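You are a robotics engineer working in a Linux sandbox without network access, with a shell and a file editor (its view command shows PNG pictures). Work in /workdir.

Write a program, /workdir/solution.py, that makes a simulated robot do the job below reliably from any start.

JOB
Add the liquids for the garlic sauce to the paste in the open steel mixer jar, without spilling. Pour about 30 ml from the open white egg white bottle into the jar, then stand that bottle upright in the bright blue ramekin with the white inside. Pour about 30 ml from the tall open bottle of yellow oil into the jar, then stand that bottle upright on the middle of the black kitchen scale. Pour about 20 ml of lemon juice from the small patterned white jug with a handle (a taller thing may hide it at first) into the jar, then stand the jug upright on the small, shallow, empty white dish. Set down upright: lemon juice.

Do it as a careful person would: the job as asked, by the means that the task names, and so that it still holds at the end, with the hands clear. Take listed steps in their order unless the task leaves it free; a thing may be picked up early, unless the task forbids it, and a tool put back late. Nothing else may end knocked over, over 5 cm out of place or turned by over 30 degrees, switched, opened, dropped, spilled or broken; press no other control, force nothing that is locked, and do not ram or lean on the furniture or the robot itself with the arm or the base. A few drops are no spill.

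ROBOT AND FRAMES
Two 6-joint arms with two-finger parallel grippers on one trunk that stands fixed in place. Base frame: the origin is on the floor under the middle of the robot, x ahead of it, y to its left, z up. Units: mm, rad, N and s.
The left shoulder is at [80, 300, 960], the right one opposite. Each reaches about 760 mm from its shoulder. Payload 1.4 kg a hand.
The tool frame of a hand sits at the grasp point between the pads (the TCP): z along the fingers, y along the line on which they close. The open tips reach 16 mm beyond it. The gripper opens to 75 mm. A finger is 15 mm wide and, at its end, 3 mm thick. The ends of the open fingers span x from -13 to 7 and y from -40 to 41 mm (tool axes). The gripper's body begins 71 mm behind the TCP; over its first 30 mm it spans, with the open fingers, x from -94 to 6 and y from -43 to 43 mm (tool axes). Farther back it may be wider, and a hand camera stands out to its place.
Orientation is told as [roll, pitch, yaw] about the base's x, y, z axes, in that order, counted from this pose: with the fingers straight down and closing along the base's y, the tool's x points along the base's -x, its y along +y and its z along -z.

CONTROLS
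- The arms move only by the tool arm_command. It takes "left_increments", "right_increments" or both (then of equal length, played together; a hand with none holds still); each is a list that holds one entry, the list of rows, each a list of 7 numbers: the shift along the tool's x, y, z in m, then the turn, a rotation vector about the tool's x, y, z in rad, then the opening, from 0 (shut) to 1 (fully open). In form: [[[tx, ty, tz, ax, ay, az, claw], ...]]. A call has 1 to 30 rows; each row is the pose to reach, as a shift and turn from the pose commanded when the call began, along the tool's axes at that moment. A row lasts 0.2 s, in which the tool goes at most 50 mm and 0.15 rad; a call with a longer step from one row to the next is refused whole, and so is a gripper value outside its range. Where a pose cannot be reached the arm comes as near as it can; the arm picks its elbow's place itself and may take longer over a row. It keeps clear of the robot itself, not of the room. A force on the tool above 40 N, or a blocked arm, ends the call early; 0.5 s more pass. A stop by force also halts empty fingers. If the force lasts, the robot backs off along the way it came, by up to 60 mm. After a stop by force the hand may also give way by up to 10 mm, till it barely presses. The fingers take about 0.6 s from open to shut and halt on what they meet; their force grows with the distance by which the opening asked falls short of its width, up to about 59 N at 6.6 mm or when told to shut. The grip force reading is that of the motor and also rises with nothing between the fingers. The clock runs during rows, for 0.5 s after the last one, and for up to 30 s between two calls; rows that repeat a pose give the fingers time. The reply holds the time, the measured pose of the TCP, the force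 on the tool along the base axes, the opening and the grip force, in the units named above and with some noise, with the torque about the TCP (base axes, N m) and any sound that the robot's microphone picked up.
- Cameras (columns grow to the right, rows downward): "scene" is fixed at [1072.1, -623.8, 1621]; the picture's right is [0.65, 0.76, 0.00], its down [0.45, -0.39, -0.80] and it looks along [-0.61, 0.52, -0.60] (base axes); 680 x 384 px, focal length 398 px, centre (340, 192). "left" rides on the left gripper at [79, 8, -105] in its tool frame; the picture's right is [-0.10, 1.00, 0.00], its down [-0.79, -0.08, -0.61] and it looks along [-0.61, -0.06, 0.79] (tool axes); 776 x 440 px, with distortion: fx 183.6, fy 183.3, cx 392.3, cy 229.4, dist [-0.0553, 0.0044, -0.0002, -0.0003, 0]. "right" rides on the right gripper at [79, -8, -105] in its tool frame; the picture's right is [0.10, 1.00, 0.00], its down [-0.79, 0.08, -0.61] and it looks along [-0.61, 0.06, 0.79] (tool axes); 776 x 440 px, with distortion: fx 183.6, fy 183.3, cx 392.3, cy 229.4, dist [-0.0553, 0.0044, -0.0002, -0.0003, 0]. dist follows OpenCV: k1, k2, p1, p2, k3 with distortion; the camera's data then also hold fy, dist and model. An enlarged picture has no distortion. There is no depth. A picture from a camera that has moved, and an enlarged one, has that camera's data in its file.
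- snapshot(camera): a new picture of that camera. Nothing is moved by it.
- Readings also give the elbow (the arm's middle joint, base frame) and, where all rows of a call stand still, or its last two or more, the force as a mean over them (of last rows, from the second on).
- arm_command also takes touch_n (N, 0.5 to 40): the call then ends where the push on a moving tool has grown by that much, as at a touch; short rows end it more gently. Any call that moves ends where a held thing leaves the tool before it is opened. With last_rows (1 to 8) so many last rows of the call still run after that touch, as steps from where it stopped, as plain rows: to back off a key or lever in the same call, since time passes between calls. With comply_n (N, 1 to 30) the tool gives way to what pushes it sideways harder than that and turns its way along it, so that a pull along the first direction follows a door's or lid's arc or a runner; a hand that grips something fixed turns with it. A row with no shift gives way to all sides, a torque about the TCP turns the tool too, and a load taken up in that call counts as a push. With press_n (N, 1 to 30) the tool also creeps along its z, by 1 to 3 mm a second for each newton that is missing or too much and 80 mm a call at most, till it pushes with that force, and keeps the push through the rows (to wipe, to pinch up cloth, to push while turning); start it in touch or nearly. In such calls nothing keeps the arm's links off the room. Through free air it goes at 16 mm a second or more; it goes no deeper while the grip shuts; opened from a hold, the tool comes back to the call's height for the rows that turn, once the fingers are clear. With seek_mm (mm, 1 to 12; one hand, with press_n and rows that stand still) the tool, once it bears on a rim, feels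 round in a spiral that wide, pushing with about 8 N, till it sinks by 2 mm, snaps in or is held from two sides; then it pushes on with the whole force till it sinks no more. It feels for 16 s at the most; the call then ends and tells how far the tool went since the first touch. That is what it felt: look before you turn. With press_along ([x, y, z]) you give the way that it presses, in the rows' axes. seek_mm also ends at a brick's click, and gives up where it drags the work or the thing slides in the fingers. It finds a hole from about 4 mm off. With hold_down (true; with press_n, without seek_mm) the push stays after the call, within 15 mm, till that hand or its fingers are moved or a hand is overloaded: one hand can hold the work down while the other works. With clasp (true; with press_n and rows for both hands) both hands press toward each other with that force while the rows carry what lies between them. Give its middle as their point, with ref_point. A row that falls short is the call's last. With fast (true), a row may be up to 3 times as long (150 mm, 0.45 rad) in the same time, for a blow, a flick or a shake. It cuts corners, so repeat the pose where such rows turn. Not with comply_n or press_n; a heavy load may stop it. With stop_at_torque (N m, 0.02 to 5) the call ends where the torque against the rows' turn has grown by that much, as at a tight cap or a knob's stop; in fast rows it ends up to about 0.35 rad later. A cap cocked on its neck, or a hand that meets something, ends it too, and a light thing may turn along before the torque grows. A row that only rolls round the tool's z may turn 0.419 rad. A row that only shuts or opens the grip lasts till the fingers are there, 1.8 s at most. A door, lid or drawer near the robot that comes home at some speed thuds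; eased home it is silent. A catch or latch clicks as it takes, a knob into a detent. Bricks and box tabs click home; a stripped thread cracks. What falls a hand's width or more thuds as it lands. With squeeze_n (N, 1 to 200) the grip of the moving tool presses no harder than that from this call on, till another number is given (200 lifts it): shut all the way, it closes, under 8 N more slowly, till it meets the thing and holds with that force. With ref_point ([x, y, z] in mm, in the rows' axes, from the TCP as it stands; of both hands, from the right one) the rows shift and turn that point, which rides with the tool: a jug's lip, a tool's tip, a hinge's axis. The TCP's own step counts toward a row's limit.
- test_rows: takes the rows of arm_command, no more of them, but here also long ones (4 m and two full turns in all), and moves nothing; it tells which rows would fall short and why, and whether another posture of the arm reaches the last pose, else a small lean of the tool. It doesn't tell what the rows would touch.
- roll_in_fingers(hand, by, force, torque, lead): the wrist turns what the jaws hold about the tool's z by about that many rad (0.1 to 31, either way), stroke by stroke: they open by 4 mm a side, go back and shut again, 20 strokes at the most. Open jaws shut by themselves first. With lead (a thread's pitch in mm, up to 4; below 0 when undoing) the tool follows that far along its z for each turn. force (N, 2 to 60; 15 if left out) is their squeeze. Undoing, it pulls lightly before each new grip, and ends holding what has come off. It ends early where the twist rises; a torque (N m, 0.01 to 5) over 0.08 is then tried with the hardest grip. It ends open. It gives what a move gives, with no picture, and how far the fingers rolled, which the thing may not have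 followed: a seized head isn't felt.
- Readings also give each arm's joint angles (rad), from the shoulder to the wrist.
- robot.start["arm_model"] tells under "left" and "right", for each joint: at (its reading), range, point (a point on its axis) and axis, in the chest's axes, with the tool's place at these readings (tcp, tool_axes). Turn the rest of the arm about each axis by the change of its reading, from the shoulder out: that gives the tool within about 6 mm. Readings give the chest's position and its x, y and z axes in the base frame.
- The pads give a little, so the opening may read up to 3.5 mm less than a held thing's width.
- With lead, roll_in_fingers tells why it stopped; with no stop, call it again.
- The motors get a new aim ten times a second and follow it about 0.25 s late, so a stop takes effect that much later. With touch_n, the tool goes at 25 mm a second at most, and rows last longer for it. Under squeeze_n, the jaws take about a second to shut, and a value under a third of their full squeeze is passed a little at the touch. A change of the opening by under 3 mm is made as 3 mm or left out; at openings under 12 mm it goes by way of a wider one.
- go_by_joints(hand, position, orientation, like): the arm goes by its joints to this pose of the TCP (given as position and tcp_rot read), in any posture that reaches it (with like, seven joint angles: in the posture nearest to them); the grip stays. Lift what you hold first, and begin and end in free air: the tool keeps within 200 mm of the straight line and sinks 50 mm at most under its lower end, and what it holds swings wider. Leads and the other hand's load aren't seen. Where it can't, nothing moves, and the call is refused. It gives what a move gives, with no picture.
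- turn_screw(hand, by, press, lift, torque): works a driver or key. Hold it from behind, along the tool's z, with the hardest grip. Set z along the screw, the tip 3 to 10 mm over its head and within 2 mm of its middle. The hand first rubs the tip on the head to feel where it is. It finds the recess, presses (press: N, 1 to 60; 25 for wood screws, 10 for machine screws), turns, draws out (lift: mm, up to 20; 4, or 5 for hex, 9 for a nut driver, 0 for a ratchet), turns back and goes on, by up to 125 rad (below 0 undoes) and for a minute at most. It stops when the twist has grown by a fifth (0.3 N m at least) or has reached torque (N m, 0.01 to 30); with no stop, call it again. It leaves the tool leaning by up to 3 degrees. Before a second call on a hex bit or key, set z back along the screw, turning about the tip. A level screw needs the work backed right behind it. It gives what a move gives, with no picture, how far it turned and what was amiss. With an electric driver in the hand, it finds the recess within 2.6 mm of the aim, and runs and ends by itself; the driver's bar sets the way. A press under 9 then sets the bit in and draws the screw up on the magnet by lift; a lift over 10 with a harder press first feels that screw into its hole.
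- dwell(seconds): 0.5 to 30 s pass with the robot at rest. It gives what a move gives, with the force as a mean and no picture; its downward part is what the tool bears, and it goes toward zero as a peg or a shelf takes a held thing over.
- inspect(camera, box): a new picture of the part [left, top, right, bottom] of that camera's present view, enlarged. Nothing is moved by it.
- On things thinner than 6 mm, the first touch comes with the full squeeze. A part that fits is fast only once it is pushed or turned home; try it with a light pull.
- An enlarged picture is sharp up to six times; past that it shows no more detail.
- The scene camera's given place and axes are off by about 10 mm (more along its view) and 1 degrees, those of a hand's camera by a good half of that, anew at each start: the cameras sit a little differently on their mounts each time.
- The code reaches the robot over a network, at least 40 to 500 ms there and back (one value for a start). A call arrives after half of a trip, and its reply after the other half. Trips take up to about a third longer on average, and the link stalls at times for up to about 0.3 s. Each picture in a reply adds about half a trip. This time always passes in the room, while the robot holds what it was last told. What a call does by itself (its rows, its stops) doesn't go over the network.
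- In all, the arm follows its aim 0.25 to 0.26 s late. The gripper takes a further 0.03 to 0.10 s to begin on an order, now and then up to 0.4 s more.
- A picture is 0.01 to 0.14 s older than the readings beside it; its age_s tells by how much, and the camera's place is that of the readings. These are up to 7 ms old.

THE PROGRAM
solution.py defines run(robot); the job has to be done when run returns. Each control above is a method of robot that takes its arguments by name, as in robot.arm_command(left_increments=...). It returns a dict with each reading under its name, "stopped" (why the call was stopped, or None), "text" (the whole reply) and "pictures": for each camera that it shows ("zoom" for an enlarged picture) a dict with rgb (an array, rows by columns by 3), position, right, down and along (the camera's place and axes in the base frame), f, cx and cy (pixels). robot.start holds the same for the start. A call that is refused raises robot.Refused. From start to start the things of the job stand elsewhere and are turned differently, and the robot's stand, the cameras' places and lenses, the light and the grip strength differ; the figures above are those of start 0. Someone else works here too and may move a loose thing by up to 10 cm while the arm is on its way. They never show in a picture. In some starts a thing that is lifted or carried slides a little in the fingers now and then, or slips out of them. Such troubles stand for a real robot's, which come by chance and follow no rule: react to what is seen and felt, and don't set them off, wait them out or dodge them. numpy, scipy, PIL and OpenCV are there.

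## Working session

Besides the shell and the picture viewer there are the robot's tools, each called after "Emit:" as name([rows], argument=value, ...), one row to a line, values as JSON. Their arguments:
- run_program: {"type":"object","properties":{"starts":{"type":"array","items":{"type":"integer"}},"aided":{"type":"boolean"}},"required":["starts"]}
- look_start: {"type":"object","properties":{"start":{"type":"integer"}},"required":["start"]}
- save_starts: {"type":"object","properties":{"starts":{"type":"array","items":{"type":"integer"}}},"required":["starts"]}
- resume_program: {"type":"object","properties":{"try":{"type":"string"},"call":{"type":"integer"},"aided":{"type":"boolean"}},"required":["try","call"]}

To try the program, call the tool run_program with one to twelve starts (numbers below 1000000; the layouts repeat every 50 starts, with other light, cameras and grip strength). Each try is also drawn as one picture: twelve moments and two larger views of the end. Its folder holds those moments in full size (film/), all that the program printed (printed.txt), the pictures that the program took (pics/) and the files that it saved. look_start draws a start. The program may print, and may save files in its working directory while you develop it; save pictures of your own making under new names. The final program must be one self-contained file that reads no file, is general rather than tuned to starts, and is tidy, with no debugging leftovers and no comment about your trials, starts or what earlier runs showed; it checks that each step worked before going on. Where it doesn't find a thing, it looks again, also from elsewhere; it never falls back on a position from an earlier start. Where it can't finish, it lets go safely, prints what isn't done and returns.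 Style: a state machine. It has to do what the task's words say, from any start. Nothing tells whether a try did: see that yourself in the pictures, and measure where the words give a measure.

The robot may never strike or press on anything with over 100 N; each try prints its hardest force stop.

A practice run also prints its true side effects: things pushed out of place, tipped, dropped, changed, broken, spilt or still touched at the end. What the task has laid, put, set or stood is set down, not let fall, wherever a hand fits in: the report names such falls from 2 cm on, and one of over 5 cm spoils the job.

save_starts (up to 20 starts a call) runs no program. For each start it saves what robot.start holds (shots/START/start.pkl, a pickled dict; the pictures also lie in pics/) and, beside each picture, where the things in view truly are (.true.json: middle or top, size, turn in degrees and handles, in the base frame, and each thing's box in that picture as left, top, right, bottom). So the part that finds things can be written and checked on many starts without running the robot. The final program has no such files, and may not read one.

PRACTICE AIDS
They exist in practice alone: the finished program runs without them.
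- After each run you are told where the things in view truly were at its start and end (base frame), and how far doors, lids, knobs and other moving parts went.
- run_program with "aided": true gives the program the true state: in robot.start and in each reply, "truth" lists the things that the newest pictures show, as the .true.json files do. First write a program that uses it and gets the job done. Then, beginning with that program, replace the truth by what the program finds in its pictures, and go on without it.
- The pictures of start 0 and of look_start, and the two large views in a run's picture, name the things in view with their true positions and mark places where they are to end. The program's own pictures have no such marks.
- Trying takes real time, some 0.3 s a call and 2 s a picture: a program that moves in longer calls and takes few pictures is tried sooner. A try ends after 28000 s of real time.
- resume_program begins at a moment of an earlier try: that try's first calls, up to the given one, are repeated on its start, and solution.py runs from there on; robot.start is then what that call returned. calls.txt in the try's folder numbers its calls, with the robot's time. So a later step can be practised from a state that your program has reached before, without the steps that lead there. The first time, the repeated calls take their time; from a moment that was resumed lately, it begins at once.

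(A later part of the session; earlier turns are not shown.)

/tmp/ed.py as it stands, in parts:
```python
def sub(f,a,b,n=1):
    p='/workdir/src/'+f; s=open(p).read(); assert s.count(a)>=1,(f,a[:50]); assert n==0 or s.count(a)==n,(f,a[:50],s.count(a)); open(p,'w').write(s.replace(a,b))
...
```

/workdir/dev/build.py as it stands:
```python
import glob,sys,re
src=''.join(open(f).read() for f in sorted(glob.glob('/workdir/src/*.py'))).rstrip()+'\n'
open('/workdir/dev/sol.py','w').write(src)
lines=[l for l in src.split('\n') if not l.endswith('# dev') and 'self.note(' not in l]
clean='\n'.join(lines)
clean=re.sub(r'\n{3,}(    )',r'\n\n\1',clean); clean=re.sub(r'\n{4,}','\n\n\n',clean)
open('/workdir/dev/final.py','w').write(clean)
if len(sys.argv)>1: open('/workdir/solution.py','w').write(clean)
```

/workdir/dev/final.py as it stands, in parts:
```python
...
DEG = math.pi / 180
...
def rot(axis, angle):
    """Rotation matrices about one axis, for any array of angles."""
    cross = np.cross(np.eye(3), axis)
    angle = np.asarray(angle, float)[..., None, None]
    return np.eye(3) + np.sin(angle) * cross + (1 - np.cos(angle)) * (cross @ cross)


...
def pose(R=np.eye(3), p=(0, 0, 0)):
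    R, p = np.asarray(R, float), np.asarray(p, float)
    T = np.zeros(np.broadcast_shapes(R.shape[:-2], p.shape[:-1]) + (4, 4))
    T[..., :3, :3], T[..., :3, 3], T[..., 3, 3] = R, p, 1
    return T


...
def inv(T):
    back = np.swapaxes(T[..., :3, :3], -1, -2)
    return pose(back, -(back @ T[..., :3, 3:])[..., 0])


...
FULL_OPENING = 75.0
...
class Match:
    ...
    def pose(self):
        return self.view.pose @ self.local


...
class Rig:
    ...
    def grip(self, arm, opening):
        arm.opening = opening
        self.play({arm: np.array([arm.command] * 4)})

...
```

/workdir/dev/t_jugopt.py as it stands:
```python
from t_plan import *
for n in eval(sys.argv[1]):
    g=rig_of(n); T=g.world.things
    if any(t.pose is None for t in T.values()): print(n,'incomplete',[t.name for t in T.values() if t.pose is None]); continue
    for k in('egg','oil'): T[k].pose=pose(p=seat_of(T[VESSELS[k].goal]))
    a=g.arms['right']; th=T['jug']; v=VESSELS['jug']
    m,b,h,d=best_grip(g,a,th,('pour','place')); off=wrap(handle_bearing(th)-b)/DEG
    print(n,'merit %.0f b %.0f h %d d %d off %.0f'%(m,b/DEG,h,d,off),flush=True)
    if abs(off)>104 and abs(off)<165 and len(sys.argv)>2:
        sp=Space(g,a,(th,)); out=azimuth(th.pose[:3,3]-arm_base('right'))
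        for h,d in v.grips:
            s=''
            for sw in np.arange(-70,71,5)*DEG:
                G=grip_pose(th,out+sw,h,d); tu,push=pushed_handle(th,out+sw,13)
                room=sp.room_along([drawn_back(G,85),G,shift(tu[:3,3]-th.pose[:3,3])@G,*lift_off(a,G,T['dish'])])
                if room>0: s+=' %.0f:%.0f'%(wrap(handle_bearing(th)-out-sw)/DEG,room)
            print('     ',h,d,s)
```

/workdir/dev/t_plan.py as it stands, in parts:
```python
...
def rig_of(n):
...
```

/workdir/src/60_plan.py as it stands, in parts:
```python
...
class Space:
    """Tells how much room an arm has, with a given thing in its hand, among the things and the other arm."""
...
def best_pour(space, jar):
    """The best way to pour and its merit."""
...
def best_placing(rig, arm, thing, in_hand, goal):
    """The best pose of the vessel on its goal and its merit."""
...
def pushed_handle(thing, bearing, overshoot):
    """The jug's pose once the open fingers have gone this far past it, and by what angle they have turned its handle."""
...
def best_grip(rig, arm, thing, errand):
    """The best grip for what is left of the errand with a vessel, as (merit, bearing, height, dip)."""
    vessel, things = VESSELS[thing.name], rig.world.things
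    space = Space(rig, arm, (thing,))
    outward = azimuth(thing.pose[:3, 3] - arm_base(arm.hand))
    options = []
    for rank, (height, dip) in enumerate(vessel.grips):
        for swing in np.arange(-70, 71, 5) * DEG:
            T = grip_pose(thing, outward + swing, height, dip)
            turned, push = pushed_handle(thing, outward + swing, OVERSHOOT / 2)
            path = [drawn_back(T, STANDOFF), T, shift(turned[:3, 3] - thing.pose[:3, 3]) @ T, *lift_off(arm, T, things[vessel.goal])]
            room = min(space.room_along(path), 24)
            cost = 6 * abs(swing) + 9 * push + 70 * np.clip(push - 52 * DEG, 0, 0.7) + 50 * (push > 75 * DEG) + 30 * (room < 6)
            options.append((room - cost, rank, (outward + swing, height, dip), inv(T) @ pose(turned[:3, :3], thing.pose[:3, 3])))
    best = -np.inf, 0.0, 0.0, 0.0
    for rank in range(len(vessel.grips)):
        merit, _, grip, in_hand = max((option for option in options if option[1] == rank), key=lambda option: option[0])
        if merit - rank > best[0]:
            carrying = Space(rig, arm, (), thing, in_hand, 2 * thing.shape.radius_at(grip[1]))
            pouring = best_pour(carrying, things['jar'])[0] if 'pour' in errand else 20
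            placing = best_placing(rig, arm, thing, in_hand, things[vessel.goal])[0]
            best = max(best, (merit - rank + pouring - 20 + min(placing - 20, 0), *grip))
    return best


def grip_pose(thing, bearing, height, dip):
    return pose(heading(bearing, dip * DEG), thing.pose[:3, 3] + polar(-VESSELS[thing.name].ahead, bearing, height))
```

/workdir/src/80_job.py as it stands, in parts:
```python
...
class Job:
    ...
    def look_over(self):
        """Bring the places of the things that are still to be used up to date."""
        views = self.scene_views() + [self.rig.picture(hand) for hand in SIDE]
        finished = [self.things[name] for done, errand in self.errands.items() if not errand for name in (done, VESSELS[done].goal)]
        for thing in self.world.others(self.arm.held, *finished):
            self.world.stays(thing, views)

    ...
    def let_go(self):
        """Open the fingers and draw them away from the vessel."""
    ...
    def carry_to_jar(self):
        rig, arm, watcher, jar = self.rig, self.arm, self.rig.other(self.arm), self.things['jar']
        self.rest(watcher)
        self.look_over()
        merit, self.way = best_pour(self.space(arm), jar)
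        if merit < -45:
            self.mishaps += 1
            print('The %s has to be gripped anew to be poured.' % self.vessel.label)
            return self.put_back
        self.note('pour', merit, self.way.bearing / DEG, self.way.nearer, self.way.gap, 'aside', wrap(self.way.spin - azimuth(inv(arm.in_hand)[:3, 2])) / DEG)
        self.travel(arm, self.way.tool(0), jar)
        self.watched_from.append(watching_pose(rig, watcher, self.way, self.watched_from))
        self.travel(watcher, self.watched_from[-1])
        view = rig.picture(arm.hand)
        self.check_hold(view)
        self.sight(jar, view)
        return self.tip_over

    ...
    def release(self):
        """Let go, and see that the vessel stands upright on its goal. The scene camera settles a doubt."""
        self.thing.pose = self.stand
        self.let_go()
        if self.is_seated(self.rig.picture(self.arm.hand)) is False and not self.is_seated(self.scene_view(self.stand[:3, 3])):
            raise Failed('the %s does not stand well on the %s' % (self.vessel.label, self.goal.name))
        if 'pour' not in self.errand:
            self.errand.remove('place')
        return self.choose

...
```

View /workdir/pics/a.png

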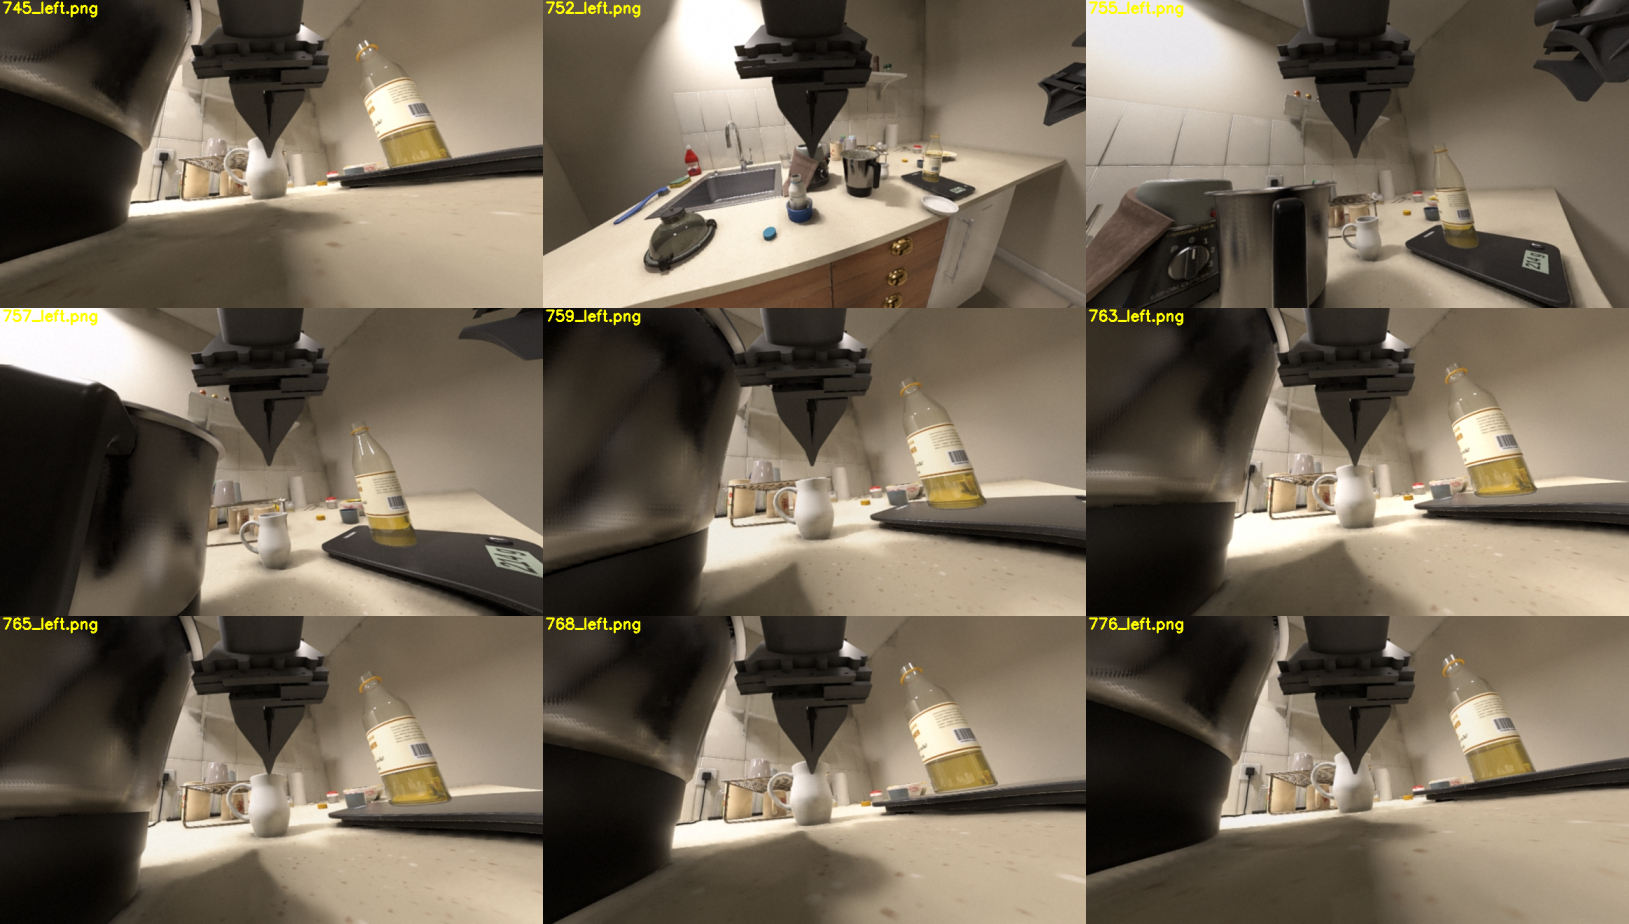

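```bash
cd /workdir/dev; python3 - <<'E'
from ed import *
sub('60_plan.py',"pouring = best_pour(carrying, things['jar'])[0] if 'pour' in errand else 20","pouring = max(best_pour(carrying, things['jar'])[0], -80) if 'pour' in errand else 20")
sub('80_job.py',"""to be poured.' % self.vessel.label)
            return self.put_back
""","""to be poured.' % self.vessel.label)
            # If the jar is beyond this hand's reach, the other hand can take the vessel over from its goal.
            return self.put_back if self.way else self.carry_to_goal
""")
sub('80_job.py',"""            self.let_go()
        self.look_over()
        return self.choose
""","""            self.let_go()
        elif arm.opening < FULL_OPENING:
            self.rig.grip(arm, FULL_OPENING)
        self.look_over()
        return self.choose
""")
E
python3 build.py; diff ../final_v3.py final.py
cat > /tmp/p.py <<'E'
import sys; sys.path.insert(0,'/workdir/dev')
from t_plan import *
g=rig_of(0); T=g.world.things
P=dict(egg=(610,352,8,0),oil=(597,-250,18,0),jar=(670,80,0,-180),ramekin=(612,350,0,0),dish=(494,-53,0,0),scale=(581,-250,0,0),jug=(728.5,-100,0,60))
for k,(x,y,z,a) in P.items():
    T[k].pose=pose(T[k].pose[:3,:3] if k!='jug' else rot(Z,(a+180)*DEG),[x,y,900+z])
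J=T['jug']; R=g.arms['right']; J0=J.pose
for dish in (494,-53),(464,-87):
    T['dish'].pose=pose(p=[*dish,900]); J.pose=J0
    print('first',{h:np.round(best_grip(g,a,J,('pour','place')),2).tolist() for h,a in g.arms.items()})
    m,b,h,d=best_grip(g,R,J,('pour','place')); G=grip_pose(J,b,h,d); ih=inv(G)@pose(pushed_handle(J,b,13)[0][:3,:3],J.pose[:3,3])
    print('right pour',best_pour(Space(g,R,(),J,ih,48),T['jar'])[0])
    lm,J.pose=best_placing(g,R,J,ih,T['dish'])
    print('placing',round(lm),'then',{h:np.round(best_grip(g,a,J,('pour','place')),2).tolist() for h,a in g.arms.items()},flush=True)
E
timeout 25 python3 /tmp/p.py & timeout 25 python3 t_jugopt.py "list(range(0,20))" > /tmp/c0.txt 2>&1; wait; wc -l /tmp/c0.txt; diff <(head -$(wc -l < /tmp/c0.txt) /tmp/b0.txt) /tmp/c0.txt && echo plans unchanged; cmp ../solution.py ../final_v3.py && echo still v3
```

```text
1338c1338
<             pouring = best_pour(carrying, things['jar'])[0] if 'pour' in errand else 20
---
>             pouring = max(best_pour(carrying, things['jar'])[0], -80) if 'pour' in errand else 20
1864c1864,1865
<             return self.put_back
---
>             # If the jar is beyond this hand's reach, the other hand can take the vessel over from its goal.
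>             return self.put_back if self.way else self.carry_to_goal
2001a2003,2004
>         elif arm.opening < FULL_OPENING:
>             self.rig.grip(arm, FULL_OPENING)
first {'left': [-222.92, -0.45, 67.0, 20.0], 'right': [-77.94, 0.12, 65.0, 23.0]}
right pour -inf
placing 32 then {'left': [-3.41, 0.36, 65.0, 23.0], 'right': [-76.0, 0.52, 65.0, 23.0]}
first {'left': [-222.92, -0.45, 67.0, 20.0], 'right': [-78.93, 0.12, 65.0, 23.0]}
right pour -inf
placing 32 then {'left': [0.06, -1.46, 65.0, 23.0], 'right': [-76.0, 0.49, 65.0, 23.0]}
20 /tmp/c0.txt
plans unchanged
still v3
```

```bash
cd /workdir/dev; python3 build.py x; cd ..; cp solution.py final_v4.py; python3 -c "import solution; print(callable(solution.run))"; diff final_v3.py solution.py; grep -n "# dev\|open(\|/workdir\|truth" solution.py
```

```text
True
1338c1338
<             pouring = best_pour(carrying, things['jar'])[0] if 'pour' in errand else 20
---
>             pouring = max(best_pour(carrying, things['jar'])[0], -80) if 'pour' in errand else 20
1864c1864,1865
<             return self.put_back
---
>             # If the jar is beyond this hand's reach, the other hand can take the vessel over from its goal.
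>             return self.put_back if self.way else self.carry_to_goal
2001a2003,2004
>         elif arm.opening < FULL_OPENING:
>             self.rig.grip(arm, FULL_OPENING)
```

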